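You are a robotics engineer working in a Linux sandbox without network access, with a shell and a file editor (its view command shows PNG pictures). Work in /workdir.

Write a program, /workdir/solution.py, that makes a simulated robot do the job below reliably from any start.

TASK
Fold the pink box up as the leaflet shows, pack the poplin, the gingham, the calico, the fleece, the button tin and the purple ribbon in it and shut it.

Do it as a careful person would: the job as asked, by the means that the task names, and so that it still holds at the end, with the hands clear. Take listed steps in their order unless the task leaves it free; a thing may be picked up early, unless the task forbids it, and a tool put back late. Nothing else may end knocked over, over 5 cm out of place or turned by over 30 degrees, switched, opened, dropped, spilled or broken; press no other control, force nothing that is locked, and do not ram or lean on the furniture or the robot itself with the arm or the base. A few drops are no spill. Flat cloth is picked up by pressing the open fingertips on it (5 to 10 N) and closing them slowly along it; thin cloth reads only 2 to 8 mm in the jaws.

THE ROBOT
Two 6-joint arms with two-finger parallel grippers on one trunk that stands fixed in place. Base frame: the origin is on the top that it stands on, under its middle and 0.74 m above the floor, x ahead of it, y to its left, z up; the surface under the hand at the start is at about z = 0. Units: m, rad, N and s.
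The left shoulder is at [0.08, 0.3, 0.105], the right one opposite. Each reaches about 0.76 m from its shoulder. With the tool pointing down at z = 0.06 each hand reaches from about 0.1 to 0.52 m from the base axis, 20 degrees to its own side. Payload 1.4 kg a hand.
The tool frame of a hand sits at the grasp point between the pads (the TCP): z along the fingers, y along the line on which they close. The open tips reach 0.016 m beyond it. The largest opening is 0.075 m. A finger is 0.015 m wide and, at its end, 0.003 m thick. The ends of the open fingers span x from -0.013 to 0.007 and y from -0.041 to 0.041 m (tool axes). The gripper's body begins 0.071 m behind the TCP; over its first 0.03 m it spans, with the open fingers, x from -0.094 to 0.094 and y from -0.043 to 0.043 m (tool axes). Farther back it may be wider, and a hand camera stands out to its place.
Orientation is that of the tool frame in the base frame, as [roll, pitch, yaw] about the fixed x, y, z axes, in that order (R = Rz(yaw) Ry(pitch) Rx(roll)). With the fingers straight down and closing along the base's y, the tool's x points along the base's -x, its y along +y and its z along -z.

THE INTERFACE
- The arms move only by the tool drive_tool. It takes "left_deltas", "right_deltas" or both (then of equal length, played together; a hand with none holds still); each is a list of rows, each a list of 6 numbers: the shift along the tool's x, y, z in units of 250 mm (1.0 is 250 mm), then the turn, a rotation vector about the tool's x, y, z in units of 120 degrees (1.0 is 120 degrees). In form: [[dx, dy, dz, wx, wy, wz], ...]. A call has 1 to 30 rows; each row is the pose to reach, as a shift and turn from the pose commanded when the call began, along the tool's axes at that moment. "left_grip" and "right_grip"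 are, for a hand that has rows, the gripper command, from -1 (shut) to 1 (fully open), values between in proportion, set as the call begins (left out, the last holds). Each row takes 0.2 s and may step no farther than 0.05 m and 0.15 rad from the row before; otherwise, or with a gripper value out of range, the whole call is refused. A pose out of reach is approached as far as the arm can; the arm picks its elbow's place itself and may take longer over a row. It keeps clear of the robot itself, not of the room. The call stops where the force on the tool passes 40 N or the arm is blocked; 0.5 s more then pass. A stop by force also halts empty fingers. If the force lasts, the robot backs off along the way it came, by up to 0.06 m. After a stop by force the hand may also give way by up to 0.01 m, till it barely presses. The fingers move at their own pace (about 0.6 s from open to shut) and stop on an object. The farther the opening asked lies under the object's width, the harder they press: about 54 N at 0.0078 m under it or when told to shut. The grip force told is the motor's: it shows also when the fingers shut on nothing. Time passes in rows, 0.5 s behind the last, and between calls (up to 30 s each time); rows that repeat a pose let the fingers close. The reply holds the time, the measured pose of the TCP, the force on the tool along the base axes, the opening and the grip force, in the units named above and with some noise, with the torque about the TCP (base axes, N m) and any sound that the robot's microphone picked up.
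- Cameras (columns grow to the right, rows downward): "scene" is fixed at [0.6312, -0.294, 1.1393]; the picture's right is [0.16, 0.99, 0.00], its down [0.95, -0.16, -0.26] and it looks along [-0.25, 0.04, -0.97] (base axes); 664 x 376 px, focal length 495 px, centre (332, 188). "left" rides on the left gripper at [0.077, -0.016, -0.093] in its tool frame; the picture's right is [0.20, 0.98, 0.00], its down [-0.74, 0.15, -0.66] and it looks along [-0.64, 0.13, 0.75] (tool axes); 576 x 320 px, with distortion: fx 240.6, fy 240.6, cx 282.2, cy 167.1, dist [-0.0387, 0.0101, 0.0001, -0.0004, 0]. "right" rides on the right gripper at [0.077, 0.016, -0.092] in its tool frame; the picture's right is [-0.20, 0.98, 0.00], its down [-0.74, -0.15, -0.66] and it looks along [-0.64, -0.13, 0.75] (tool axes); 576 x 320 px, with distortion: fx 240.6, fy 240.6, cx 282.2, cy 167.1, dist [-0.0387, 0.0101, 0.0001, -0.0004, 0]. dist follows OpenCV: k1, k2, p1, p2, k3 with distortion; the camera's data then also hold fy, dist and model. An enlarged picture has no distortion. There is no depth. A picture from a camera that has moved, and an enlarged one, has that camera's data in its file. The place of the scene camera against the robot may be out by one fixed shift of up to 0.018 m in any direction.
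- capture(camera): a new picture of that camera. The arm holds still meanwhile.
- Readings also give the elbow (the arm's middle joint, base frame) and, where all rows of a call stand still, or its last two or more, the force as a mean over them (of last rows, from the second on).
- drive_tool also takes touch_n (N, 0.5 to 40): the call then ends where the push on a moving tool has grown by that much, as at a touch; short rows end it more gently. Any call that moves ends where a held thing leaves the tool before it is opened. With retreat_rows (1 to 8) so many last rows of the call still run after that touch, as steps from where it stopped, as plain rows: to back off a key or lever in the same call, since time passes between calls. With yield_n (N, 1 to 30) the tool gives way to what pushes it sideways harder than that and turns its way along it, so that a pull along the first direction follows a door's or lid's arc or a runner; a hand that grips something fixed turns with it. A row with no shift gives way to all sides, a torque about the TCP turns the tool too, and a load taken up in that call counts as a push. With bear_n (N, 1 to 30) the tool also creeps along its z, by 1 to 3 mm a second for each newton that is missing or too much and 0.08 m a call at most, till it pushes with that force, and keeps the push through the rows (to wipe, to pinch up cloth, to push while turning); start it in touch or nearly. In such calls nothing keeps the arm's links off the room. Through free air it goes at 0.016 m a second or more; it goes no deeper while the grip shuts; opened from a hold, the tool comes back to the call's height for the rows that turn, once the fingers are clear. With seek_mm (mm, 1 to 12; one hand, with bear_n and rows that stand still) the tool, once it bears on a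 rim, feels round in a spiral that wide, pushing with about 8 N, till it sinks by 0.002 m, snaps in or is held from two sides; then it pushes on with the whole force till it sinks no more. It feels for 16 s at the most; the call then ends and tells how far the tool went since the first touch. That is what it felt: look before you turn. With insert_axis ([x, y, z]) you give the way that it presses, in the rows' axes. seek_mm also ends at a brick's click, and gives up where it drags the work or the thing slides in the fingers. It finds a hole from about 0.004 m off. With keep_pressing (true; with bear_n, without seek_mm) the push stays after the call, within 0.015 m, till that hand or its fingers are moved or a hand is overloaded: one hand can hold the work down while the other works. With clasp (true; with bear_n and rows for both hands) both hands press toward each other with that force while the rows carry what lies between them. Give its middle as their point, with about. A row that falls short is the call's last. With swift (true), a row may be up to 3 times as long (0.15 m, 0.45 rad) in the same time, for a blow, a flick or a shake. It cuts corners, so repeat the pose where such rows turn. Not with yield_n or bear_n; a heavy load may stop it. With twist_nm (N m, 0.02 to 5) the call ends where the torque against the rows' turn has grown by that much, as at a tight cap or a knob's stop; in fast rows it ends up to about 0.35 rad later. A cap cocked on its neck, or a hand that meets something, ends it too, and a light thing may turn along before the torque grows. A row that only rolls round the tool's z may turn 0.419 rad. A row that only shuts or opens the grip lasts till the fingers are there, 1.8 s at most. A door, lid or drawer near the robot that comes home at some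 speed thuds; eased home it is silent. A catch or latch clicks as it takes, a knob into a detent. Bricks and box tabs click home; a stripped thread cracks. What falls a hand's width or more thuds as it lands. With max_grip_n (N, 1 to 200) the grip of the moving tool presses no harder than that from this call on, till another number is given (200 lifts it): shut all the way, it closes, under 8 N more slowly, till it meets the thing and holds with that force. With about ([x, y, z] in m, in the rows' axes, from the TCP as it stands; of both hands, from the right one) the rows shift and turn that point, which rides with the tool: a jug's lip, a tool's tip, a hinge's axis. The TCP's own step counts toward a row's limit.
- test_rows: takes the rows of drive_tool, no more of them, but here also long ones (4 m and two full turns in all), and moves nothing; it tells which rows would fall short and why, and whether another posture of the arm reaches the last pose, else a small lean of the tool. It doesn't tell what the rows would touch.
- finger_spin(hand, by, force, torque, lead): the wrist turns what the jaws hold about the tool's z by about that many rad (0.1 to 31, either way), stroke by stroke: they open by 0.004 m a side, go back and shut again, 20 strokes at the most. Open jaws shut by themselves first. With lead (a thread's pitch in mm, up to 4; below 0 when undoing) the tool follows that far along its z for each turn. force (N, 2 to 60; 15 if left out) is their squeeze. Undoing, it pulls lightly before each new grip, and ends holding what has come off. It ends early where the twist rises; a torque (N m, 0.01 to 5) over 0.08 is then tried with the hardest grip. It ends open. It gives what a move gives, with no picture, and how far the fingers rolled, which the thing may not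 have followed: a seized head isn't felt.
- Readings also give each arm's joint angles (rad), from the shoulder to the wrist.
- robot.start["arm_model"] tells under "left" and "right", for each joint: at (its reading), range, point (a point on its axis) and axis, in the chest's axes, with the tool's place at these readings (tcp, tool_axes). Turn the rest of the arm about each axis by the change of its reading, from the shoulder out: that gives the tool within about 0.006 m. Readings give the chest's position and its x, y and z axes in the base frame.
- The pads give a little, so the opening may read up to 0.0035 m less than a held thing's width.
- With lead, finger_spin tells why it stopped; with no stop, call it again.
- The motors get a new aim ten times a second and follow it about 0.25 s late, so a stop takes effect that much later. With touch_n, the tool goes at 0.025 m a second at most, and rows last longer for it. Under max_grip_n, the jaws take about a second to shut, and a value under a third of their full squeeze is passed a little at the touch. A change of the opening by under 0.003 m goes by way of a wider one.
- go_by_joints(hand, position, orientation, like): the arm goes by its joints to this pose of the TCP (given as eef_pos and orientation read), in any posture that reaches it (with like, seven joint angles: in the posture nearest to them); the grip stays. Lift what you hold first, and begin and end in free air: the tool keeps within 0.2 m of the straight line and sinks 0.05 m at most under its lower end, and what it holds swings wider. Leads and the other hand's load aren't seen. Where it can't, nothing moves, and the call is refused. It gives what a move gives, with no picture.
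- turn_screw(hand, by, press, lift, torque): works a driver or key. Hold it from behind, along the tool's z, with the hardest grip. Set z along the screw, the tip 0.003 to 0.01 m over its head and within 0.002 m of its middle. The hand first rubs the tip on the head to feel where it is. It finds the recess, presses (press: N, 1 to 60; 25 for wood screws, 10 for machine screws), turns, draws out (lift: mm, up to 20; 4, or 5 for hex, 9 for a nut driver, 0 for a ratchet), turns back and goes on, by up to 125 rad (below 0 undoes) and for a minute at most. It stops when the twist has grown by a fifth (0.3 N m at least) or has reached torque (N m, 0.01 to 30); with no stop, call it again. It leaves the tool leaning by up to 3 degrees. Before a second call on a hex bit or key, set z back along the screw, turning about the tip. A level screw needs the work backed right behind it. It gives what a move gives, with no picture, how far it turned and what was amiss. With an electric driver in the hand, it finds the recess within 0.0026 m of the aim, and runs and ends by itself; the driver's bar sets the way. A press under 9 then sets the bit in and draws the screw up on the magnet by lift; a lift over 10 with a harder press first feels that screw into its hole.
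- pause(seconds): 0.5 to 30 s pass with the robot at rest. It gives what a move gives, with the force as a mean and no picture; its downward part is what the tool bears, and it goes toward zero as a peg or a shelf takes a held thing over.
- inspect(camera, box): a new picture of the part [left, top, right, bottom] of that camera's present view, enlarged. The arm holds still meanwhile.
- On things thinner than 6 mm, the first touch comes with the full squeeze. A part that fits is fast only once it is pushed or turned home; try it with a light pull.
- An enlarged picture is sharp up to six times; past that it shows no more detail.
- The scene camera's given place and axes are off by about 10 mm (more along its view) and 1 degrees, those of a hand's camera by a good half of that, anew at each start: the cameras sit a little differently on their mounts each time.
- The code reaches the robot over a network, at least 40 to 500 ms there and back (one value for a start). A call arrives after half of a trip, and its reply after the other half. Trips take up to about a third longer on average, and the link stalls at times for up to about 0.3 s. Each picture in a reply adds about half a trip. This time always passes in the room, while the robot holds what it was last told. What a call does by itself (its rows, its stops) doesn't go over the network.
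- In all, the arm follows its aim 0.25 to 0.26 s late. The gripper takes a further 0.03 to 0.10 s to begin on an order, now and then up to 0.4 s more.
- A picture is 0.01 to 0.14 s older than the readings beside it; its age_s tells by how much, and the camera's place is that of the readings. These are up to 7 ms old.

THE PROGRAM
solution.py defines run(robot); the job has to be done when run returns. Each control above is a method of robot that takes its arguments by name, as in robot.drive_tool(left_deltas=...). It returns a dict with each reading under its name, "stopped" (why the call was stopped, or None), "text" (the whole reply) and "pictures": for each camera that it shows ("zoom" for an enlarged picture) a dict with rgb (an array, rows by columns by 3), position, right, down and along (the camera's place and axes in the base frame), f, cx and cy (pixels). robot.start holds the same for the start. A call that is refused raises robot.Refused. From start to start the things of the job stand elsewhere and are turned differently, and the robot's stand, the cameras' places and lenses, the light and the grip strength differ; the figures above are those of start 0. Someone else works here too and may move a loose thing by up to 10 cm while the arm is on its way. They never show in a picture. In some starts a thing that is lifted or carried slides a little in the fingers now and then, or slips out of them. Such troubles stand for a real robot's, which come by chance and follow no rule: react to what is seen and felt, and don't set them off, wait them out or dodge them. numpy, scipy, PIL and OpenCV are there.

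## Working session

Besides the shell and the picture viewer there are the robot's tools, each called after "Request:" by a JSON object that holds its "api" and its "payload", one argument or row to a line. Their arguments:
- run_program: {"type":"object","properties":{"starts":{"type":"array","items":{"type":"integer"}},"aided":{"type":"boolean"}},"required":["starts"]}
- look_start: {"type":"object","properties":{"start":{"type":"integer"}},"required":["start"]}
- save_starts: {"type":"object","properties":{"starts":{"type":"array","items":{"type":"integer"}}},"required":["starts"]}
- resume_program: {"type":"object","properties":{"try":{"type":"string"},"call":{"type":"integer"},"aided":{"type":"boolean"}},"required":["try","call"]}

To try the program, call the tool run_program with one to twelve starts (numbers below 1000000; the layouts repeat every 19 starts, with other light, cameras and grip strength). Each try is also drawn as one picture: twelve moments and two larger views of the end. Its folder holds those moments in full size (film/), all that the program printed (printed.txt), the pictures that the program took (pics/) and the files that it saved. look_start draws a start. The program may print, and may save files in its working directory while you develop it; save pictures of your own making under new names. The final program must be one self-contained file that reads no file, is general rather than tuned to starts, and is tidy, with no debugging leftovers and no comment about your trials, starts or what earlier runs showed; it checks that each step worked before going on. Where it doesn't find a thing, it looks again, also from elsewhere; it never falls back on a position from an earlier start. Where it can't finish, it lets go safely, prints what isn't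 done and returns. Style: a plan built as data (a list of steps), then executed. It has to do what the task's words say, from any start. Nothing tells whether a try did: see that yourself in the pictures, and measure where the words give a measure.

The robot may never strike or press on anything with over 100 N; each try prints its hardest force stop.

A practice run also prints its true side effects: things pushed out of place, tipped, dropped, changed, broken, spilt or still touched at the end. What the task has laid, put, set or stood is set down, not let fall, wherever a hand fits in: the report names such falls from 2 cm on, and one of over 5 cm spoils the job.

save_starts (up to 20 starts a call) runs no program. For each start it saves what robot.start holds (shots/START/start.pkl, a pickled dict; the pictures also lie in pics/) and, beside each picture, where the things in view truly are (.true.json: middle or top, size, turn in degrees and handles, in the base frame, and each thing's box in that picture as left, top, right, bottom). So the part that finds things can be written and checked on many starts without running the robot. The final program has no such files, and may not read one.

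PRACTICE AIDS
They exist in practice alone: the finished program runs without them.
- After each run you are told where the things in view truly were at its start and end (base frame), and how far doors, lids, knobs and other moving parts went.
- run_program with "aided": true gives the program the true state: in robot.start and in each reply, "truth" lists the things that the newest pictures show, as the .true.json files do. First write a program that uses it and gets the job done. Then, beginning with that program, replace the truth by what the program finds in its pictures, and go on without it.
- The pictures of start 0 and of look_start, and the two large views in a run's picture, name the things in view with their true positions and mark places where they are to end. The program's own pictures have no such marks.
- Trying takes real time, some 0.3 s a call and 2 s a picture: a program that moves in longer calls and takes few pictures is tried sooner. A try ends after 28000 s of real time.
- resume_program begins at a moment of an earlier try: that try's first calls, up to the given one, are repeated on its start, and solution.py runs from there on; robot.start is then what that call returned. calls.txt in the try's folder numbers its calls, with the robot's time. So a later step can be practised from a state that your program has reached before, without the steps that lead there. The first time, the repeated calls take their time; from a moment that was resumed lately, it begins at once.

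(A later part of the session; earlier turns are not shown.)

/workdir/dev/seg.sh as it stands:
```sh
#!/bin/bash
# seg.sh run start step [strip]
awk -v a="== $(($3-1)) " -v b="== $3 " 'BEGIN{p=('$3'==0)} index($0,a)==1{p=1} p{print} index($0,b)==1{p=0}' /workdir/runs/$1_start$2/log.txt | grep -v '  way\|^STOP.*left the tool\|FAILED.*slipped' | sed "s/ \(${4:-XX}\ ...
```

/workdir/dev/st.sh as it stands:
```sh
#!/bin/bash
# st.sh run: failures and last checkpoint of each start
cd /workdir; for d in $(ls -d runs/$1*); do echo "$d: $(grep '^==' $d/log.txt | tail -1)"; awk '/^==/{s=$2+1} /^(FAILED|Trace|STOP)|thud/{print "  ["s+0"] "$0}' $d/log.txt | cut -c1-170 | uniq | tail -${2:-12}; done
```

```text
truly, at the start (base frame, m): pink box middle [0.293, -0.303, 0.002], turned -157.0 degrees; poplin middle [0.285, 0.23, 0.016], turned -27.0 degrees; pink box inside top [0.293, -0.304, 0.003], turned -157.0 degrees; gingham middle [0.382, 0.173, 0.016], turned -32.0 degrees; calico middle [0.246, 0.162, 0.016], turned -33.0 degrees; fleece middle [0.343, 0.106, 0.016], turned -28.0 degrees; button tin middle [0.213, 0.091, 0.017], turned -30.0 degrees; purple ribbon middle [0.299, 0.042, 0.017], turned -30.0 degrees; pink box left side middle [0.405, -0.256, 0.002], turned to 0.0 degrees (shut 90.0, open 0.0); pink box left back ear middle [0.439, -0.339, 0.002], turned to 0.0 degrees (shut 90.0, open 0.0); pink box back wall middle [0.328, -0.387, 0.002], turned to -0.0 degrees (shut 90.0, open 0.0); pink box left front ear middle [0.369, -0.171, 0.002], turned to 0.0 degrees (shut 90.0, open 0.0); pink box left lid wing middle [0.465, -0.425, 0.002], turned to 0.0 degrees (shut 90.0, open 0.0); pink box front wall middle [0.258, -0.218, 0.002], turned to -0.0 degrees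 (shut 90.0, open 0.0); pink box lid middle [0.361, -0.466, 0.002], turned to 0.0 degrees (shut 90.0, open 0.0); pink box wall top middle [0.249, -0.197, 0.002], turned to -0.0 degrees (shut 90.0, open 0.0)
truly, at the end (base frame, m): pink box middle [0.358, -0.382, 0.002], turned -175.0 degrees; poplin middle [0.285, 0.23, 0.016], turned -27.0 degrees; pink box inside top [0.358, -0.384, 0.003], turned -175.0 degrees; gingham middle [0.382, 0.173, 0.016], turned -32.0 degrees; calico middle [0.246, 0.162, 0.016], turned -33.0 degrees; fleece middle [0.343, 0.106, 0.016], turned -28.0 degrees; button tin middle [0.213, 0.091, 0.017], turned -30.0 degrees; purple ribbon middle [0.299, 0.042, 0.017], turned -30.0 degrees; pink box inner wall middle [0.347, -0.254, 0.032], turned to 0.8 degrees (shut 90.0, open 0.0); pink box wall top middle [0.348, -0.273, 0.021], turned to 1.4 degrees (shut 90.0, open 0.0); pink box right front ear middle [0.273, -0.321, 0.023], turned to 88.9 degrees (shut 90.0, open 0.0); pink box front wall middle [0.35, -0.294, 0.011], turned to 27.6 degrees (shut 90.0, open 0.0); pink box right side middle [0.255, -0.391, 0.021], turned to 85.0 degrees (shut 90.0, open 0.0); pink box left front ear middle [0.429, -0.305, 0.021], turned to 82.3 degrees (shut 90.0, open 0.0); pink box left side middle [0.459, -0.374, 0.021], turned to 88.9 degrees (shut 90.0, open 0.0); pink box right back ear middle [0.257, -0.481, 0.02], turned to -15.0 degrees (shut 90.0, open 0.0)
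truly, parts that move: pink box left side turns from 90 (shut) to 0 (open) degrees: 0 at the start, -0.1 to 148.5 on the way, 88.9 at the end; pink box left back ear turns from 90 (shut) to 0 (open) degrees: 0 at the start, -30.7 to 0.5 on the way, -14.8 at the end; pink box back wall turns from 90 (shut) to 0 (open) degrees: -0 at the start, -1.5 to 0.8 on the way, -0.1 at the end; pink box left front ear turns from 90 (shut) to 0 (open) degrees: 0 at the start, -30 to 152.1 on the way, 82.3 at the end; pink box left lid wing turns from 90 (shut) to 0 (open) degrees: 0 at the start, 0 to 0.4 on the way, 0.3 at the end; pink box front wall turns from 90 (shut) to 0 (open) degrees: -0 at the start, -0.4 to 58.8 on the way, 27.6 at the end; pink box lid turns from 90 (shut) to 0 (open) degrees: 0 at the start, -0.2 to 0 on the way, 0 at the end; pink box wall top turns from 90 (shut) to 0 (open) degrees: -0 at the start, -0 to 1.9 on the way, 1.4 at the end

start 47: the program ran to its end; ended at 1761 s after 819 calls; force stops 0; side effects: none; picture: runs/096_start47/film.png
truly, at the start (base frame, m): pink box middle [0.255, -0.36, 0.002], turned 170.0 degrees; poplin middle [0.14, 0.035, 0.016], turned 10.0 degrees; pink box inside top [0.255, -0.362, 0.003], turned 170.0 degrees; gingham middle [0.251, 0.047, 0.016], turned 5.0 degrees; calico middle [0.149, -0.042, 0.016], turned 4.0 degrees; fleece middle [0.261, -0.03, 0.016], turned 9.0 degrees; button tin middle [0.165, -0.119, 0.017], turned 7.0 degrees; purple ribbon middle [0.264, -0.107, 0.017], turned 7.0 degrees; pink box left front ear middle [0.39, -0.29, 0.002], turned to 0.0 degrees (shut 90.0, open 0.0); pink box left side middle [0.375, -0.381, 0.002], turned to 0.0 degrees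 (shut 90.0, open 0.0); pink box front wall middle [0.271, -0.27, 0.002], turned to -0.0 degrees (shut 90.0, open 0.0); pink box wall top middle [0.275, -0.247, 0.002], turned to -0.0 degrees (shut 90.0, open 0.0); pink box inner wall middle [0.278, -0.225, 0.002], turned to 0.0 degrees (shut 90.0, open 0.0); pink box left back ear middle [0.359, -0.47, 0.002], turned to 0.0 degrees (shut 90.0, open 0.0); pink box back wall middle [0.24, -0.45, 0.002], turned to -0.0 degrees (shut 90.0, open 0.0); pink box right front ear middle [0.152, -0.248, 0.002], turned to 0.0 degrees (shut 90.0, open 0.0)
truly, at the end (base frame, m): pink box middle [0.314, -0.274, 0.002], turned -92.0 degrees; poplin middle [0.323, -0.215, 0.011], turned 180.0 degrees; pink box inside top [0.316, -0.274, 0.003], turned -92.0 degrees; gingham middle [0.326, -0.215, 0.027], turned -3.0 degrees; calico middle [0.323, -0.272, 0.011], turned 0.0 degrees; fleece middle [0.322, -0.271, 0.027], turned -3.0 degrees; button tin middle [0.282, -0.329, 0.012], turned -64.0 degrees; purple ribbon middle [0.348, -0.332, 0.012], turned -44.0 degrees; pink box left side middle [0.318, -0.172, 0.021], turned to 88.9 degrees (shut 90.0, open 0.0); pink box wall top middle [0.246, -0.272, 0.041], turned to 89.4 degrees (shut 90.0, open 0.0); pink box left back ear middle [0.385, -0.197, 0.021], turned to 90.0 degrees (shut 90.0, open 0.0); pink box inner wall middle [0.249, -0.272, 0.022], turned to 89.6 degrees (shut 90.0, open 0.0); pink box front wall middle [0.242, -0.271, 0.021], turned to 89.2 degrees (shut 90.0, open 0.0); pink box left lid wing middle [0.473, -0.174, 0.072], turned to 50.9 degrees (shut 90.0, open 0.0); pink box back wall middle [0.402, -0.277, 0.013], turned to 33.9 degrees (shut 90.0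, open 0.0); pink box lid middle [0.473, -0.28, 0.061], turned to 0.5 degrees (shut 90.0, open 0.0)
truly, parts that move: pink box left front ear turns from 90 (shut) to 0 (open) degrees: 0 at the start, -30.2 to 151.5 on the way, 89.5 at the end; pink box left side turns from 90 (shut) to 0 (open) degrees: 0 at the start, 0 to 148.5 on the way, 88.9 at the end; pink box front wall turns from 90 (shut) to 0 (open) degrees: -0 at the start, -0.5 to 89.9 on the way, 89.2 at the end; pink box wall top turns from 90 (shut) to 0 (open) degrees: -0 at the start, -0.1 to 98.5 on the way, 89.4 at the end; pink box inner wall turns from 90 (shut) to 0 (open) degrees: 0 at the start, 0 to 108.8 on the way, 89.6 at the end; pink box left back ear turns from 90 (shut) to 0 (open) degrees: 0 at the start, -30.9 to 152.3 on the way, 90 at the end; pink box back wall turns from 90 (shut) to 0 (open) degrees: -0 at the start, -1 to 76.8 on the way, 33.9 at the end; pink box right front ear turns from 90 (shut) to 0 (open) degrees: 0 at the start, -28.8 to 150.5 on the way, 89.5 at the end

start 48: the program ran to its end; ended at 1411 s after 769 calls; force stops 0; side effects: none; picture: runs/096_start48/film.png
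truly, at the start (base frame, m): pink box middle [0.371, -0.375, 0.002], turned -161.0 degrees; poplin middle [0.372, 0.08, 0.016], turned -107.0 degrees; pink box inside top [0.371, -0.376, 0.003], turned -161.0 degrees; gingham middle [0.333, -0.025, 0.016], turned -112.0 degrees; calico middle [0.298, 0.107, 0.016], turned -113.0 degrees; fleece middle [0.259, 0.002, 0.016], turned -108.0 degrees; button tin middle [0.223, 0.128, 0.017], turned -110.0 degrees; purple ribbon middle [0.189, 0.034, 0.017], turned -110.0 degrees; pink box front wall middle [0.341, -0.288, 0.002], turned to -0.0 degrees (shut 90.0, open 0.0); pink box wall top middle [0.334, -0.267, 0.002], turned to -0.0 degrees (shut 90.0, open 0.0); pink box left front ear middle [0.455, -0.248, 0.002], turned to 0.0 degrees (shut 90.0, open 0.0); pink box inner wall middle [0.327, -0.246, 0.002], turned to 0.0 degrees (shut 90.0, open 0.0); pink box left side middle [0.485, -0.336, 0.002], turned to 0.0 degrees (shut 90.0, open 0.0); pink box back wall middle [0.4, -0.461, 0.002], turned to -0.0 degrees (shut 90.0, open 0.0); pink box left back ear middle [0.514, -0.421, 0.002], turned to 0.0 degrees (shut 90.0, open 0.0); pink box right side middle [0.256, -0.414, 0.002], turned to 0.0 degrees (shut 90.0, open 0.0)
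truly, at the end (base frame, m): pink box middle [0.31, -0.205, 0.002], turned -93.0 degrees; poplin middle [0.318, -0.146, 0.011], turned 175.0 degrees; pink box inside top [0.312, -0.205, 0.003], turned -93.0 degrees; gingham middle [0.32, -0.147, 0.027], turned 177.0 degrees; calico middle [0.315, -0.205, 0.011], turned 177.0 degrees; fleece middle [0.316, -0.203, 0.027], turned 175.0 degrees; button tin middle [0.279, -0.263, 0.012], turned -172.0 degrees; purple ribbon middle [0.343, -0.265, 0.012], turned -174.0 degrees; pink box right lid wing middle [0.307, -0.302, 0.024], turned to 87.0 degrees (shut 90.0, open 0.0); pink box right side middle [0.304, -0.306, 0.021], turned to 89.1 degrees (shut 90.0, open 0.0); pink box right front ear middle [0.237, -0.278, 0.021], turned to 89.5 degrees (shut 90.0, open 0.0); pink box wall top middle [0.242, -0.201, 0.041], turned to 89.0 degrees (shut 90.0, open 0.0); pink box lid middle [0.315, -0.205, 0.039], turned to 90.8 degrees (shut 90.0, open 0.0); pink box lid flap middle [0.249, -0.201, 0.022], turned to 89.6 degrees (shut 90.0, open 0.0); pink box inner wall middle [0.245, -0.201, 0.022], turned to 90.0 degrees (shut 90.0, open 0.0); pink box front wall middle [0.238, -0.2, 0.021], turned to 89.2 degrees (shut 90.0, open 0.0)
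truly, parts that move: pink box front wall turns from 90 (shut) to 0 (open) degrees: -0 at the start, -0.2 to 90.8 on the way, 89.2 at the end; pink box wall top turns from 90 (shut) to 0 (open) degrees: -0 at the start, -0.1 to 98.5 on the way, 89 at the end; pink box left front ear turns from 90 (shut) to 0 (open) degrees: 0 at the start, -28.5 to 152.1 on the way, 89.5 at the end; pink box inner wall turns from 90 (shut) to 0 (open) degrees: 0 at the start, 0 to 107.1 on the way, 90 at the end; pink box left side turns from 90 (shut) to 0 (open) degrees: 0 at the start, 0 to 148.2 on the way, 89.7 at the end; pink box back wall turns from 90 (shut) to 0 (open) degrees: -0 at the start, -1.7 to 90.6 on the way, 90.6 at the end; pink box left back ear turns from 90 (shut) to 0 (open) degrees: 0 at the start, -29.3 to 152.3 on the way, 90 at the end; pink box right side turns from 90 (shut) to 0 (open) degrees: 0 at the start, 0 to 148.2 on the way, 89.1 at the end

start 49: the program ran to its end; ended at 1853 s after 857 calls; force stops 0; side effects: none; picture: runs/096_start49/film.png
truly, at the start (base frame, m): pink box middle [0.315, -0.271, 0.002], turned 99.0 degrees; poplin middle [0.289, -0.027, 0.016], turned 138.0 degrees; gingham middle [0.211, 0.054, 0.016], turned 133.0 degrees; calico middle [0.345, 0.028, 0.016], turned 132.0 degrees; fleece middle [0.267, 0.109, 0.016], turned 137.0 degrees; button tin middle [0.396, 0.087, 0.017], turned 135.0 degrees; purple ribbon middle [0.326, 0.158, 0.017], turned 135.0 degrees; pink box front wall middle [0.405, -0.257, 0.002], turned to -0.0 degrees (shut 90.0, open 0.0); pink box wall top middle [0.427, -0.253, 0.002], turned to -0.0 degrees (shut 90.0, open 0.0); pink box inner wall middle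 [0.449, -0.25, 0.002], turned to 0.0 degrees (shut 90.0, open 0.0); pink box left front ear middle [0.425, -0.376, 0.002], turned to 0.0 degrees (shut 90.0, open 0.0); pink box left side middle [0.333, -0.39, 0.002], turned to 0.0 degrees (shut 90.0, open 0.0); pink box right front ear middle [0.387, -0.137, 0.002], turned to 0.0 degrees (shut 90.0, open 0.0); pink box back wall middle [0.224, -0.285, 0.002], turned to -0.0 degrees (shut 90.0, open 0.0); pink box right side middle [0.296, -0.151, 0.002], turned to 0.0 degrees (shut 90.0, open 0.0); pink box left back ear middle [0.244, -0.404, 0.002], turned to 0.0 degrees (shut 90.0, open 0.0)
truly, at the end (base frame, m): pink box middle [0.249, -0.199, 0.002], turned -91.0 degrees; poplin middle [0.254, -0.259, 0.011], turned 3.0 degrees; pink box inside top [0.25, -0.199, 0.003], turned -91.0 degrees; gingham middle [0.256, -0.259, 0.027], turned -1.0 degrees; calico middle [0.253, -0.2, 0.011], turned -2.0 degrees; fleece middle [0.257, -0.201, 0.027], turned -180.0 degrees; button tin middle [0.218, -0.139, 0.012], turned 118.0 degrees; purple ribbon middle [0.283, -0.139, 0.012], turned 103.0 degrees; pink box lid flap middle [0.293, -0.199, 0.156], turned to 89.4 degrees (shut 90.0, open 0.0); pink box right lid wing middle [0.318, -0.31, 0.097], turned to 23.8 degrees (shut 90.0, open 0.0); pink box lid middle [0.326, -0.2, 0.096], turned to 54.0 degrees (shut 90.0, open 0.0); pink box right side middle [0.247, -0.299, 0.021], turned to 92.0 degrees (shut 90.0, open 0.0); pink box back wall middle [0.332, -0.2, 0.017], turned to 52.2 degrees (shut 90.0, open 0.0); pink box wall top middle [0.18, -0.198, 0.041], turned to 88.4 degrees (shut 90.0, open 0.0); pink box left lid wing middle [0.321, -0.089, 0.097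], turned to 22.4 degrees (shut 90.0, open 0.0); pink box inner wall middle [0.184, -0.198, 0.022], turned to 90.5 degrees (shut 90.0, open 0.0)
truly, parts that move: pink box front wall turns from 90 (shut) to 0 (open) degrees: -0 at the start, -0.1 to 89.8 on the way, 89.2 at the end; pink box wall top turns from 90 (shut) to 0 (open) degrees: -0 at the start, -0 to 98.4 on the way, 88.4 at the end; pink box inner wall turns from 90 (shut) to 0 (open) degrees: 0 at the start, 0 to 107.5 on the way, 90.5 at the end; pink box left front ear turns from 90 (shut) to 0 (open) degrees: 0 at the start, -28.8 to 151.1 on the way, 89.5 at the end; pink box left side turns from 90 (shut) to 0 (open) degrees: 0 at the start, 0 to 148.3 on the way, 92 at the end; pink box right front ear turns from 90 (shut) to 0 (open) degrees: 0 at the start, -28.7 to 150.6 on the way, 89.5 at the end; pink box back wall turns from 90 (shut) to 0 (open) degrees: -0 at the start, -1.5 to 86.8 on the way, 52.2 at the end; pink box right side turns from 90 (shut) to 0 (open) degrees: 0 at the start, 0 to 148.2 on the way, 92 at the end

start 53: the program ran to its end; ended at 1374 s after 752 calls; force stops 0; side effects: none; picture: runs/096_start53/film.png
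truly, at the start (base frame, m): pink box middle [0.313, -0.298, 0.002], turned 84.0 degrees; poplin middle [0.279, 0.215, 0.016], turned -35.0 degrees; pink box inside top [0.311, -0.298, 0.003], turned 84.0 degrees; gingham middle [0.367, 0.146, 0.016], turned -40.0 degrees; calico middle [0.231, 0.153, 0.016], turned -41.0 degrees; fleece middle [0.32, 0.084, 0.016], turned -36.0 degrees; button tin middle [0.189, 0.087, 0.017], turned -38.0 degrees; purple ribbon middle [0.268, 0.026, 0.017], turned -38.0 degrees; pink box front wall middle [0.404, -0.308, 0.002], turned to -0.0 degrees (shut 90.0, open 0.0); pink box wall top middle [0.426, -0.311, 0.002], turned to -0.0 degrees (shut 90.0, open 0.0); pink box inner wall middle [0.448, -0.313, 0.002], turned to 0.0 degrees (shut 90.0, open 0.0); pink box right front ear middle [0.418, -0.188, 0.002], turned to 0.0 degrees (shut 90.0, open 0.0); pink box left front ear middle [0.391, -0.429, 0.002], turned to 0.0 degrees (shut 90.0, open 0.0); pink box right side middle [0.326, -0.178, 0.002], turned to 0.0 degrees (shut 90.0, open 0.0); pink box left side middle [0.299, -0.418, 0.002], turned to 0.0 degrees (shut 90.0, open 0.0); pink box back wall middle [0.222, -0.288, 0.002], turned to -0.0 degrees (shut 90.0, open 0.0)
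truly, at the end (base frame, m): pink box middle [0.305, -0.172, 0.002], turned -93.0 degrees; poplin middle [0.315, -0.113, 0.011], turned -2.0 degrees; pink box inside top [0.307, -0.173, 0.003], turned -93.0 degrees; gingham middle [0.317, -0.112, 0.027], turned -4.0 degrees; calico middle [0.313, -0.171, 0.011], turned -5.0 degrees; fleece middle [0.316, -0.171, 0.027], turned -178.0 degrees; button tin middle [0.279, -0.239, 0.012], turned -23.0 degrees; purple ribbon middle [0.339, -0.231, 0.012], turned -117.0 degrees; pink box right lid wing middle [0.303, -0.27, 0.024], turned to 87.0 degrees (shut 90.0, open 0.0); pink box right side middle [0.3, -0.274, 0.021], turned to 89.1 degrees (shut 90.0, open 0.0); pink box lid middle [0.31, -0.173, 0.039], turned to 90.9 degrees (shut 90.0, open 0.0); pink box wall top middle [0.237, -0.169, 0.041], turned to 87.6 degrees (shut 90.0, open 0.0); pink box lid flap middle [0.244, -0.169, 0.022], turned to 89.5 degrees (shut 90.0, open 0.0); pink box inner wall middle [0.241, -0.169, 0.022], turned to 91.3 degrees (shut 90.0, open 0.0); pink box front wall middle [0.234, -0.169, 0.021], turned to 89.2 degrees (shut 90.0, open 0.0); pink box back wall middle [0.377, -0.176, 0.021], turned to 90.6 degrees (shut 90.0, open 0.0)
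truly, parts that move: pink box front wall turns from 90 (shut) to 0 (open) degrees: -0 at the start, -0.1 to 90.8 on the way, 89.2 at the end; pink box wall top turns from 90 (shut) to 0 (open) degrees: -0 at the start, -0 to 98.6 on the way, 87.6 at the end; pink box inner wall turns from 90 (shut) to 0 (open) degrees: 0 at the start, 0 to 110.2 on the way, 91.3 at the end; pink box right front ear turns from 90 (shut) to 0 (open) degrees: 0 at the start, -27.9 to 150.9 on the way, 89.5 at the end; pink box left front ear turns from 90 (shut) to 0 (open) degrees: 0 at the start, -30.1 to 152.3 on the way, 89.5 at the end; pink box right side turns from 90 (shut) to 0 (open) degrees: 0 at the start, 0 to 148.1 on the way, 89.1 at the end; pink box left side turns from 90 (shut) to 0 (open) degrees: 0 at the start, 0 to 148.5 on the way, 89.1 at the end; pink box back wall turns from 90 (shut) to 0 (open) degrees: -0 at the start, -1.1 to 90.6 on the way, 90.6 at the end

start 55: the program ran to its end; ended at 1716 s after 804 calls; force stops 0; side effects: none; picture: runs/096_start55/film.png
truly, at the start (base frame, m): pink box middle [0.283, -0.278, 0.002], turned 77.0 degrees; poplin middle [0.399, 0.056, 0.016], turned -117.0 degrees; pink box inside top [0.281, -0.277, 0.003], turned 77.0 degrees; gingham middle [0.341, -0.04, 0.016], turned -122.0 degrees; calico middle [0.331, 0.095, 0.016], turned -123.0 degrees; fleece middle [0.274, -0.001, 0.016], turned -118.0 degrees; purple ribbon middle [0.21, 0.043, 0.017], turned -120.0 degrees; pink box wall top middle [0.394, -0.304, 0.002], turned to -0.0 degrees (shut 90.0, open 0.0); pink box inner wall middle [0.416, -0.309, 0.002], turned to 0.0 degrees (shut 90.0, open 0.0); pink box front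 wall middle [0.372, -0.298, 0.002], turned to -0.0 degrees (shut 90.0, open 0.0); pink box right front ear middle [0.4, -0.181, 0.002], turned to 0.0 degrees (shut 90.0, open 0.0); pink box left front ear middle [0.346, -0.416, 0.002], turned to 0.0 degrees (shut 90.0, open 0.0); pink box right side middle [0.31, -0.16, 0.002], turned to 0.0 degrees (shut 90.0, open 0.0); pink box left side middle [0.256, -0.396, 0.002], turned to 0.0 degrees (shut 90.0, open 0.0); pink box back wall middle [0.194, -0.257, 0.002], turned to -0.0 degrees (shut 90.0, open 0.0); pink box right back ear middle [0.222, -0.14, 0.002], turned to 0.0 degrees (shut 90.0, open 0.0)
truly, at the end (base frame, m): pink box middle [0.306, -0.214, 0.002], turned -91.0 degrees; poplin middle [0.312, -0.156, 0.011], turned -179.0 degrees; pink box inside top [0.307, -0.214, 0.003], turned -91.0 degrees; gingham middle [0.315, -0.154, 0.027], turned 177.0 degrees; calico middle [0.313, -0.213, 0.011], turned 176.0 degrees; fleece middle [0.313, -0.209, 0.027], turned 180.0 degrees; button tin middle [0.342, -0.271, 0.012], turned 179.0 degrees; purple ribbon middle [0.286, -0.271, 0.012], turned 178.0 degrees; pink box right lid wing middle [0.307, -0.312, 0.024], turned to 87.0 degrees (shut 90.0, open 0.0); pink box right front ear middle [0.236, -0.291, 0.021], turned to 89.5 degrees (shut 90.0, open 0.0); pink box right side middle [0.304, -0.316, 0.021], turned to 89.1 degrees (shut 90.0, open 0.0); pink box wall top middle [0.237, -0.213, 0.041], turned to 86.6 degrees (shut 90.0, open 0.0); pink box lid middle [0.31, -0.214, 0.039], turned to 91.1 degrees (shut 90.0, open 0.0); pink box lid flap middle [0.244, -0.213, 0.021], turned to 89.4 degrees (shut 90.0, open 0.0); pink box inner wall middle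 [0.241, -0.213, 0.022], turned to 92.3 degrees (shut 90.0, open 0.0); pink box front wall middle [0.234, -0.213, 0.021], turned to 89.2 degrees (shut 90.0, open 0.0)
truly, parts that move: pink box wall top turns from 90 (shut) to 0 (open) degrees: -0 at the start, -0 to 98.5 on the way, 86.6 at the end; pink box inner wall turns from 90 (shut) to 0 (open) degrees: 0 at the start, 0 to 110.1 on the way, 92.3 at the end; pink box front wall turns from 90 (shut) to 0 (open) degrees: -0 at the start, -0.3 to 90.7 on the way, 89.2 at the end; pink box right front ear turns from 90 (shut) to 0 (open) degrees: 0 at the start, -27.8 to 150.8 on the way, 89.5 at the end; pink box left front ear turns from 90 (shut) to 0 (open) degrees: 0 at the start, -30.7 to 152 on the way, 89.5 at the end; pink box right side turns from 90 (shut) to 0 (open) degrees: 0 at the start, 0 to 147.9 on the way, 89.1 at the end; pink box left side turns from 90 (shut) to 0 (open) degrees: 0 at the start, 0 to 148.7 on the way, 89.3 at the end; pink box back wall turns from 90 (shut) to 0 (open) degrees: -0 at the start, -1.3 to 90.6 on the way, 90.6 at the end

start 56: the program ran to its end; ended at 1684 s after 780 calls; force stops 0; side effects: none; picture: runs/096_start56/film.png
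truly, at the start (base frame, m): pink box middle [0.28, -0.251, 0.002], turned 114.0 degrees; poplin middle [0.216, 0.015, 0.016], turned 98.0 degrees; gingham middle [0.208, 0.127, 0.016], turned 93.0 degrees; calico middle [0.294, 0.022, 0.016], turned 92.0 degrees; fleece middle [0.285, 0.134, 0.016], turned 97.0 degrees; button tin middle [0.371, 0.034, 0.017], turned 95.0 degrees; purple ribbon middle [0.363, 0.134, 0.017], turned 95.0 degrees; pink box left front ear middle [0.413, -0.325, 0.002], turned to 0.0 degrees (shut 90.0, open 0.0); pink box front wall middle [0.363, -0.214, 0.002], turned to -0.0 degrees (shut 90.0, open 0.0); pink box wall top middle [0.384, -0.205, 0.002], turned to -0.0 degrees (shut 90.0, open 0.0); pink box left side middle [0.328, -0.362, 0.002], turned to 0.0 degrees (shut 90.0, open 0.0); pink box inner wall middle [0.405, -0.196, 0.002], turned to 0.0 degrees (shut 90.0, open 0.0); pink box left back ear middle [0.245, -0.398, 0.002], turned to 0.0 degrees (shut 90.0, open 0.0); pink box back wall middle [0.196, -0.288, 0.002], turned to -0.0 degrees (shut 90.0, open 0.0); pink box right front ear middle [0.316, -0.103, 0.002], turned to 0.0 degrees (shut 90.0, open 0.0); pink box right side middle [0.231, -0.14, 0.002], turned to 0.0 degrees (shut 90.0, open 0.0)
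truly, at the end (base frame, m): pink box middle [0.324, -0.185, 0.002], turned -93.0 degrees; poplin middle [0.327, -0.243, 0.011], turned -2.0 degrees; pink box inside top [0.325, -0.185, 0.003], turned -93.0 degrees; gingham middle [0.332, -0.245, 0.027], turned -2.0 degrees; calico middle [0.332, -0.186, 0.011], turned -2.0 degrees; fleece middle [0.332, -0.186, 0.027], turned -3.0 degrees; button tin middle [0.363, -0.129, 0.012], turned 76.0 degrees; purple ribbon middle [0.307, -0.128, 0.012], turned 61.0 degrees; pink box right lid wing middle [0.32, -0.283, 0.024], turned to 87.0 degrees (shut 90.0, open 0.0); pink box right side middle [0.318, -0.287, 0.021], turned to 89.1 degrees (shut 90.0, open 0.0); pink box lid middle [0.328, -0.186, 0.039], turned to 90.8 degrees (shut 90.0, open 0.0); pink box wall top middle [0.255, -0.181, 0.041], turned to 89.5 degrees (shut 90.0, open 0.0); pink box lid flap middle [0.262, -0.182, 0.022], turned to 89.6 degrees (shut 90.0, open 0.0); pink box inner wall middle [0.259, -0.182, 0.022], turned to 89.5 degrees (shut 90.0, open 0.0); pink box front wall middle [0.252, -0.181, 0.021], turned to 89.2 degrees (shut 90.0, open 0.0); pink box back wall middle [0.395, -0.189, 0.021], turned to 90.6 degrees (shut 90.0, open 0.0)
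truly, parts that move: pink box left front ear turns from 90 (shut) to 0 (open) degrees: 0 at the start, -32.2 to 143.6 on the way, 89.5 at the end; pink box front wall turns from 90 (shut) to 0 (open) degrees: -0 at the start, -0.5 to 91 on the way, 89.2 at the end; pink box wall top turns from 90 (shut) to 0 (open) degrees: -0 at the start, -0.1 to 98.4 on the way, 89.5 at the end; pink box left side turns from 90 (shut) to 0 (open) degrees: 0 at the start, 0 to 149 on the way, 89.1 at the end; pink box inner wall turns from 90 (shut) to 0 (open) degrees: 0 at the start, 0 to 107.7 on the way, 89.5 at the end; pink box left back ear turns from 90 (shut) to 0 (open) degrees: 0 at the start, -32.9 to 147 on the way, 90 at the end; pink box back wall turns from 90 (shut) to 0 (open) degrees: -0 at the start, -1.7 to 90.6 on the way, 90.6 at the end; pink box right front ear turns from 90 (shut) to 0 (open) degrees: 0 at the start, -27.9 to 150.6 on the way, 89.5 at the end

start 57: the program ran to its end; ended at 1752 s after 809 calls; force stops 0; side effects: kit box flap is still touched; picture: runs/096_start57/film.png
truly, at the start (base frame, m): pink box middle [0.357, -0.29, 0.002], turned -179.0 degrees; poplin middle [0.311, 0.153, 0.016], turned -5.0 degrees; pink box inside top [0.357, -0.292, 0.003], turned -179.0 degrees; gingham middle [0.421, 0.137, 0.016], turned -10.0 degrees; calico middle [0.3, 0.076, 0.016], turned -11.0 degrees; fleece middle [0.411, 0.06, 0.016], turned -6.0 degrees; button tin middle [0.296, -0.003, 0.017], turned -8.0 degrees; purple ribbon middle [0.395, -0.016, 0.017], turned -8.0 degrees; pink box left side middle [0.479, -0.289, 0.002], turned to 0.0 degrees (shut 90.0, open 0.0); pink box back wall middle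 [0.358, -0.382, 0.002], turned to -0.0 degrees (shut 90.0, open 0.0); pink box front wall middle [0.356, -0.199, 0.002], turned to -0.0 degrees (shut 90.0, open 0.0); pink box left back ear middle [0.479, -0.379, 0.002], turned to 0.0 degrees (shut 90.0, open 0.0); pink box left front ear middle [0.477, -0.197, 0.002], turned to 0.0 degrees (shut 90.0, open 0.0); pink box wall top middle [0.356, -0.176, 0.002], turned to -0.0 degrees (shut 90.0, open 0.0); pink box inner wall middle [0.356, -0.154, 0.002], turned to 0.0 degrees (shut 90.0, open 0.0); pink box right side middle [0.236, -0.292, 0.002], turned to 0.0 degrees (shut 90.0, open 0.0)
truly, at the end (base frame, m): pink box middle [0.208, -0.137, 0.002], turned -134.0 degrees; poplin middle [0.257, -0.102, 0.011], turned -41.0 degrees; pink box inside top [0.21, -0.138, 0.003], turned -134.0 degrees; gingham middle [0.256, -0.102, 0.027], turned -45.0 degrees; calico middle [0.213, -0.143, 0.011], turned 133.0 degrees; fleece middle [0.213, -0.141, 0.027], turned -43.0 degrees; button tin middle [0.15, -0.173, 0.012], turned -18.0 degrees; purple ribbon middle [0.192, -0.204, 0.012], turned -81.0 degrees; pink box lid flap middle [0.309, -0.236, 0.157], turned to 87.2 degrees (shut 90.0, open 0.0); pink box lid middle [0.3, -0.226, 0.089], turned to 21.8 degrees (shut 90.0, open 0.0); pink box right lid wing middle [0.219, -0.296, 0.096], turned to 51.0 degrees (shut 90.0, open 0.0); pink box left lid wing middle [0.37, -0.143, 0.095], turned to 39.8 degrees (shut 90.0, open 0.0); pink box back wall middle [0.27, -0.197, 0.015], turned to 43.9 degrees (shut 90.0, open 0.0); pink box left back ear middle [0.313, -0.128, 0.021], turned to 89.8 degrees (shut 90.0, open 0.0); pink box right side middle [0.137,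 -0.21, 0.021], turned to 88.9 degrees (shut 90.0, open 0.0); pink box left side middle [0.28, -0.064, 0.021], turned to 88.9 degrees (shut 90.0, open 0.0)
truly, parts that move: pink box left side turns from 90 (shut) to 0 (open) degrees: 0 at the start, 0 to 148.4 on the way, 88.9 at the end; pink box back wall turns from 90 (shut) to 0 (open) degrees: -0 at the start, -1.1 to 77 on the way, 43.9 at the end; pink box front wall turns from 90 (shut) to 0 (open) degrees: -0 at the start, -0 to 90.1 on the way, 89.2 at the end; pink box left back ear turns from 90 (shut) to 0 (open) degrees: 0 at the start, -30.1 to 150.9 on the way, 89.8 at the end; pink box left front ear turns from 90 (shut) to 0 (open) degrees: 0 at the start, -29.4 to 151.9 on the way, 89.5 at the end; pink box wall top turns from 90 (shut) to 0 (open) degrees: -0 at the start, -0.1 to 98.2 on the way, 89.8 at the end; pink box inner wall turns from 90 (shut) to 0 (open) degrees: 0 at the start, 0 to 108.4 on the way, 89.1 at the end; pink box right side turns from 90 (shut) to 0 (open) degrees: 0 at the start, 0 to 148.1 on the way, 88.9 at the end

start 92: the program ran to its end; ended at 1391 s after 763 calls; force stops 0; side effects: none; picture: runs/096_start92/film.png
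truly, at the start (base frame, m): pink box middle [0.267, -0.214, 0.002], turned 83.0 degrees; poplin middle [0.356, 0.011, 0.016], turned 158.0 degrees; pink box inside top [0.265, -0.214, 0.003], turned 83.0 degrees; gingham middle [0.255, 0.059, 0.016], turned 153.0 degrees; calico middle [0.389, 0.081, 0.016], turned 152.0 degrees; fleece middle [0.288, 0.13, 0.016], turned 157.0 degrees; button tin middle [0.416, 0.155, 0.017], turned 155.0 degrees; purple ribbon middle [0.326, 0.197, 0.017], turned 155.0 degrees; pink box inner wall middle [0.402, -0.231, 0.002], turned to 0.0 degrees (shut 90.0, open 0.0); pink box wall top middle [0.38, -0.228, 0.002], turned to -0.0 degrees (shut 90.0, open 0.0); pink box left front ear middle [0.344, -0.345, 0.002], turned to 0.0 degrees (shut 90.0, open 0.0); pink box front wall middle [0.357, -0.225, 0.002], turned to -0.0 degrees (shut 90.0, open 0.0); pink box left side middle [0.252, -0.334, 0.002], turned to 0.0 degrees (shut 90.0, open 0.0); goods board middle [0.338, 0.105, 0.004], turned 155.0 degrees; pink box right front ear middle [0.374, -0.105, 0.002], turned to 0.0 degrees (shut 90.0, open 0.0); pink box right side middle [0.282, -0.093, 0.002], turned to 0.0 degrees (shut 90.0, open 0.0)
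truly, at the end (base frame, m): pink box middle [0.33, -0.186, 0.002], turned -94.0 degrees; poplin middle [0.336, -0.186, 0.011], turned -2.0 degrees; pink box inside top [0.331, -0.187, 0.003], turned -94.0 degrees; gingham middle [0.34, -0.188, 0.027], turned 0.0 degrees; calico middle [0.342, -0.128, 0.011], turned 178.0 degrees; fleece middle [0.341, -0.129, 0.027], turned 177.0 degrees; button tin middle [0.304, -0.242, 0.012], turned -175.0 degrees; purple ribbon middle [0.367, -0.245, 0.012], turned 108.0 degrees; pink box right lid wing middle [0.326, -0.284, 0.024], turned to 87.0 degrees (shut 90.0, open 0.0); pink box right side middle [0.323, -0.288, 0.021], turned to 89.1 degrees (shut 90.0, open 0.0); pink box lid middle [0.334, -0.187, 0.039], turned to 90.9 degrees (shut 90.0, open 0.0); pink box wall top middle [0.261, -0.182, 0.041], turned to 89.5 degrees (shut 90.0, open 0.0); pink box lid flap middle [0.268, -0.183, 0.022], turned to 89.5 degrees (shut 90.0, open 0.0); pink box inner wall middle [0.265, -0.182, 0.022], turned to 89.4 degrees (shut 90.0, open 0.0); pink box front wall middle [0.258, -0.182, 0.021], turned to 89.2 degrees (shut 90.0, open 0.0); pink box back wall middle [0.401, -0.191, 0.021], turned to 90.6 degrees (shut 90.0, open 0.0)
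truly, parts that move: pink box inner wall turns from 90 (shut) to 0 (open) degrees: 0 at the start, 0 to 108.7 on the way, 89.4 at the end; pink box wall top turns from 90 (shut) to 0 (open) degrees: -0 at the start, -0 to 98.3 on the way, 89.5 at the end; pink box left front ear turns from 90 (shut) to 0 (open) degrees: 0 at the start, -33.8 to 145.9 on the way, 89.5 at the end; pink box front wall turns from 90 (shut) to 0 (open) degrees: -0 at the start, -1.7 to 90.9 on the way, 89.2 at the end; pink box left side turns from 90 (shut) to 0 (open) degrees: 0 at the start, 0 to 149.3 on the way, 89.1 at the end; pink box right front ear turns from 90 (shut) to 0 (open) degrees: 0 at the start, -31.1 to 150 on the way, 89.5 at the end; pink box right side turns from 90 (shut) to 0 (open) degrees: 0 at the start, 0 to 148.8 on the way, 89.1 at the end; pink box left back ear turns from 90 (shut) to 0 (open) degrees: 0 at the start, -34.4 to 135.2 on the way, 90 at the end
```

```bash
cd /workdir; dev/st.sh 096 30 | grep -v 'left the tool\|has slipped from the jaws' | cut -c1-150 | awk '{k=$1 $4 $5 $6 $7 $8 $9; if(k!=p)print; p=k}'
```

```text
runs/096_start41: == 9 bend the front wall over call 326 t 724.5
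  [10] FAILED 406 expect the front wall stands at 55 degrees
  [10] FAILED 480 check_box the box has moved
  [10] FAILED 545 expect the front wall stands at 49 degrees
  [10] FAILED 570 check_box the box has moved
  [10] Trace check_box:1440 < come_to_box:1444 < follow:1545 < roll:1554 < carry_out:1836 <run_path>.Failed: the box has moved
runs/096_start42: == 9 bend the front wall over call 334 t 660.8
  [10] FAILED 449 expect the front wall stands at 58 degrees
  [10] FAILED 535 check_box the box has moved
  [10] Trace check_box:1440 < come_to_box:1444 < follow:1545 < roll:1554 < carry_out:1836 <run_path>.Failed: the box has moved
runs/096_start43: == 10 roll the front wall in call 382 t 826.6
  [11] FAILED 397 easiest the work is out of the right arm's reach
  [11] Trace easiest:901 < easiest:1933 < fold:1526 < turn_ear:1540 < carry_out:1836 <run_path>.Failed: the work is out of the right arm's reach
runs/096_start45: == 7 lift the front wall call 367 t 665.9
  [8] FAILED 381 easiest the work is out of the right arm's reach
  [8] Trace easiest:901 < easiest:1933 < fold:1526 < carry_out:1836 <run_path>.Failed: the work is out of the right arm's reach
runs/096_start47: == 22 pack the purple ribbon call 775 t 1712.9
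  [19] FAILED 662 easiest the work is out of the left arm's reach
  [23] FAILED 779 easiest the work is out of the left arm's reach
  [23] Trace easiest:901 < easiest:1933 < tuck_wings:1751 < carry_out:1836 <run_path>.Failed: the work is out of the left arm's reach
runs/096_start48: == 24 shut the lid call 769 t 1410.7
runs/096_start49: == 23 tuck the lid's wings in call 708 t 1536.7
  [24] FAILED 725 shut the lid does not go down
  [24] FAILED 784 expect the lid stands at 53 degrees
  [24] FAILED 841 easiest the work is out of the right arm's reach
  [24] Trace easiest:901 < easiest:1933 < tuck_wings:1751 < shut:1770 < carry_out:1836 <run_path>.Failed: the work is out of the right arm's reach
runs/096_start53: == 24 shut the lid call 752 t 1374.0
runs/096_start55: == 24 shut the lid call 804 t 1715.7
  [10] FAILED 366 seat_wall the front wall's tabs have not clicked home
runs/096_start56: == 24 shut the lid call 780 t 1683.6
  [18] FAILED 597 pick the gingham is not where it was seen
runs/096_start57: == 24 shut the lid call 809 t 1752.2
runs/096_start92: == 24 shut the lid call 763 t 1390.8
  [0] FAILED 39 fit_arm the right camera does not find the blank
  [20] FAILED 631 transfer the fleece does not lie where it was put
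```

```bash
cd /workdir && X='LS\|RS\|LFE\|RFE\|LBE\|RBE\|FW\|WT\|IW'; (dev/seg.sh 096 57 23 $X;  dev/seg.sh 096 57 24 $X) | grep -v 'aim' | cut -c1-140 | awk 'NR<=16 || /fit/ || /chk/' | head -70
```

```text
== 22 pack the purple ribbon call 740 t 1552.2
 fit 744 0.81 d0/0.2 E[316 -178 -90.3] BW33 LID-1 LW57 RW56 | T[308 -178 -90.0 0] BW34 RW51
  chk 748 0.74 d1/0.4 E[316 -179 -90.7] | T[308 -178 -90.0 0] BW34 LW51 RW51 FL89
  chk 753 0.85 d2/0.3 E[317 -178 -90.6] | T[308 -178 -90.0 0] RW51 FL89
   . 754 swing_lid l tip (-62 -54 40) lag (10 7 23) F (1 -0 6) gap 50.0/0.0 T[307 -178 -90.0 0] RW51 FL89
   . 756 swing_lid r tip (90 -7 94) lag (-1 10 3) F (-0 1 2) gap 75.0/0.8 T[304 -178 -92.0 0] LW51 RW51 FL89
   . 757 swing_lid l tip (-193 -69 88) lag (1 1 1) F (2 -1 -0) gap 50.0/0.1 T[304 -179 -92.0 0] LID46 LW51 RW51 FL89
   . 759 tuck_wings l tip (-109 -8 119) lag (-1 1 1) F (-2 -1 0) gap 75.0/0.0 T[245 -164 -112.0 0] BW69 LID30 LW51 RW51 FL89
   . 760 settle l tip (-109 -8 119) lag (-1 0 1) F (0 0 -1) gap 75.0/0.0 T[245 -164 -112.0 0] BW69 LID30 LW51 RW51 FL89
   . 761 settle l tip (-109 -9 118) lag (-1 -1 -1) F (-0 1 -0) gap 75.0/0.1 T[245 -164 -112.0 0] BW69 LID30 LW51 RW51 FL89
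   . 762 tuck_wings l tip (-89 -8 94) lag (1 -0 1) F (-2 -2 -1) gap 75.0/0.1 T[236 -153 -118.0 0] BW61 LID28 LW48 RW51 FL89
   . 763 tuck_wings l tip (-89 -9 93) lag (1 1 1) F (-0 -0 1) gap 75.0/0.2 T[236 -153 -118.0 0] BW61 LID28 LW48 RW51 FL89
   . 763 tuck_wings r tip (91 -9 93) lag (1 1 0) F (1 0 0) gap 75.0/0.1 T[236 -153 -118.0 0] BW61 LID28 LW48 RW51 FL89
   . 764 tuck_wings l tip (-80 -8 93) lag (-2 0 -2) F (2 2 2) gap 75.0/0.0 T[233 -147 -122.0 0] BW60 LID27 LW48 RW51 FL89
   . 764 tuck_wings r tip (81 -8 94) lag (2 2 -1) F (0 0 -0) gap 75.0/0.0 T[233 -147 -122.0 0] BW60 LID27 LW48 RW51 FL89
   . 765 tuck_wings l tip (-76 -7 98) lag (-4 -2 -5) F (1 1 0) gap 75.0/0.0 T[233 -147 -123.0 0] BW59 LID26 LW48 RW51 FL84
 fit 776 0.13 d69/24.1 E[257 -142 -114.4] BW93 LID50 LW86 RW87 | T[208 -137 -134.0 0] BW49 LID24 LW40 RW51 FL89
 fit 776 0.13 d69/24.1 E[257 -142 -114.4] BW93 LID50 LW86 RW87 | T[208 -137 -134.0 0] BW49 LID24 LW40 RW51 FL89
 fit 776 0.15 d74/28.6 E[268 -122 -61.7] BW75 LID37 LW57 RW57 | T[208 -137 -134.0 0] BW49 LID24 LW40 RW51 FL89
 fit 776 0.34 d20/10.3 E[251 -172 -135.0] BW112 LID24 LW87 RW56 | T[208 -137 -134.0 0] BW49 LID24 LW40 RW51 FL89
 fit 776 0.29 d4/0.4 E[208 -173 -45.7] BW30 LID4 LW57 RW74 | T[208 -137 -134.0 0] BW49 LID24 LW40 RW51 FL89
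 fit 781 0.14 d69/20.9 E[255 -144 -69.4] BW80 LID30 LW86 RW87 | T[208 -137 -134.0 0] LID24 LW40 FL89
 fit 781 0.14 d69/20.9 E[255 -144 -69.4] BW80 LID30 LW86 RW87 | T[208 -137 -134.0 0] LID24 LW40 FL89
 fit 781 0.11 d59/10.4 E[261 -157 -100.7] BW64 LID40 LW57 RW63 | T[208 -137 -134.0 0] LID24 LW40 FL89
 fit 781 0.60 d26/11.2 E[231 -152 -134.2] BW134 LID39 LW86 RW79 | T[208 -137 -134.0 0] LID24 LW40 FL89
 fit 781 0.37 d10/1.5 E[218 -178 -43.8] BW38 LID39 LW80 RW82 | T[208 -137 -134.0 0] LID24 LW40 FL89
 fit 786 0.16 d70/25.1 E[247 -167 -115.4] BW72 LID18 LW78 RW72 | T[208 -137 -134.0 0] BW49 LID24 LW40 RW51 FL89
 fit 786 0.16 d70/25.1 E[247 -167 -115.4] BW72 LID18 LW78 RW72 | T[208 -137 -134.0 0] BW49 LID24 LW40 RW51 FL89
 fit 786 0.11 d74/1.8 E[257 -134 -92.1] BW48 LID68 LW57 RW53 | T[208 -137 -134.0 0] BW49 LID24 LW40 RW51 FL89
 fit 786 0.52 d27/11.0 E[230 -151 -134.3] BW132 LID42 LW80 RW79 | T[208 -137 -134.0 0] BW49 LID24 LW40 RW51 FL89
 fit 786 0.30 d10/2.2 E[218 -177 -43.1] BW32 LID-42 LW62 RW67 | T[208 -137 -134.0 0] BW49 LID24 LW40 RW51 FL89
  chk 791 0.68 d2/0.3 E[231 -149 -134.0] | T[208 -137 -134.0 0] BW49
 fit 808 0.48 d17/0.6 E[219 -139 -133.8] BW95 LID82 | T[208 -137 -134.0 0] BW44 LID22 LW40 RW51 FL87
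 fit 808 0.48 d17/0.6 E[219 -139 -133.8] BW95 LID82 | T[208 -137 -134.0 0] BW44 LID22 LW40 RW51 FL87
 fit 808 0.45 d23/1.1 E[247 -166 -133.3] BW139 LID26 | T[208 -137 -134.0 0] BW44 LID22 LW40 RW51 FL87
 fit 808 0.48 d17/0.6 E[219 -139 -133.8] BW95 LID82 | T[208 -137 -134.0 0] BW44 LID22 LW40 RW51 FL87
 fit 808 0.45 d17/6.1 E[247 -167 -133.3] BW139 LID27 | T[208 -137 -134.0 0] BW44 LID22 LW40 RW51 FL87
```

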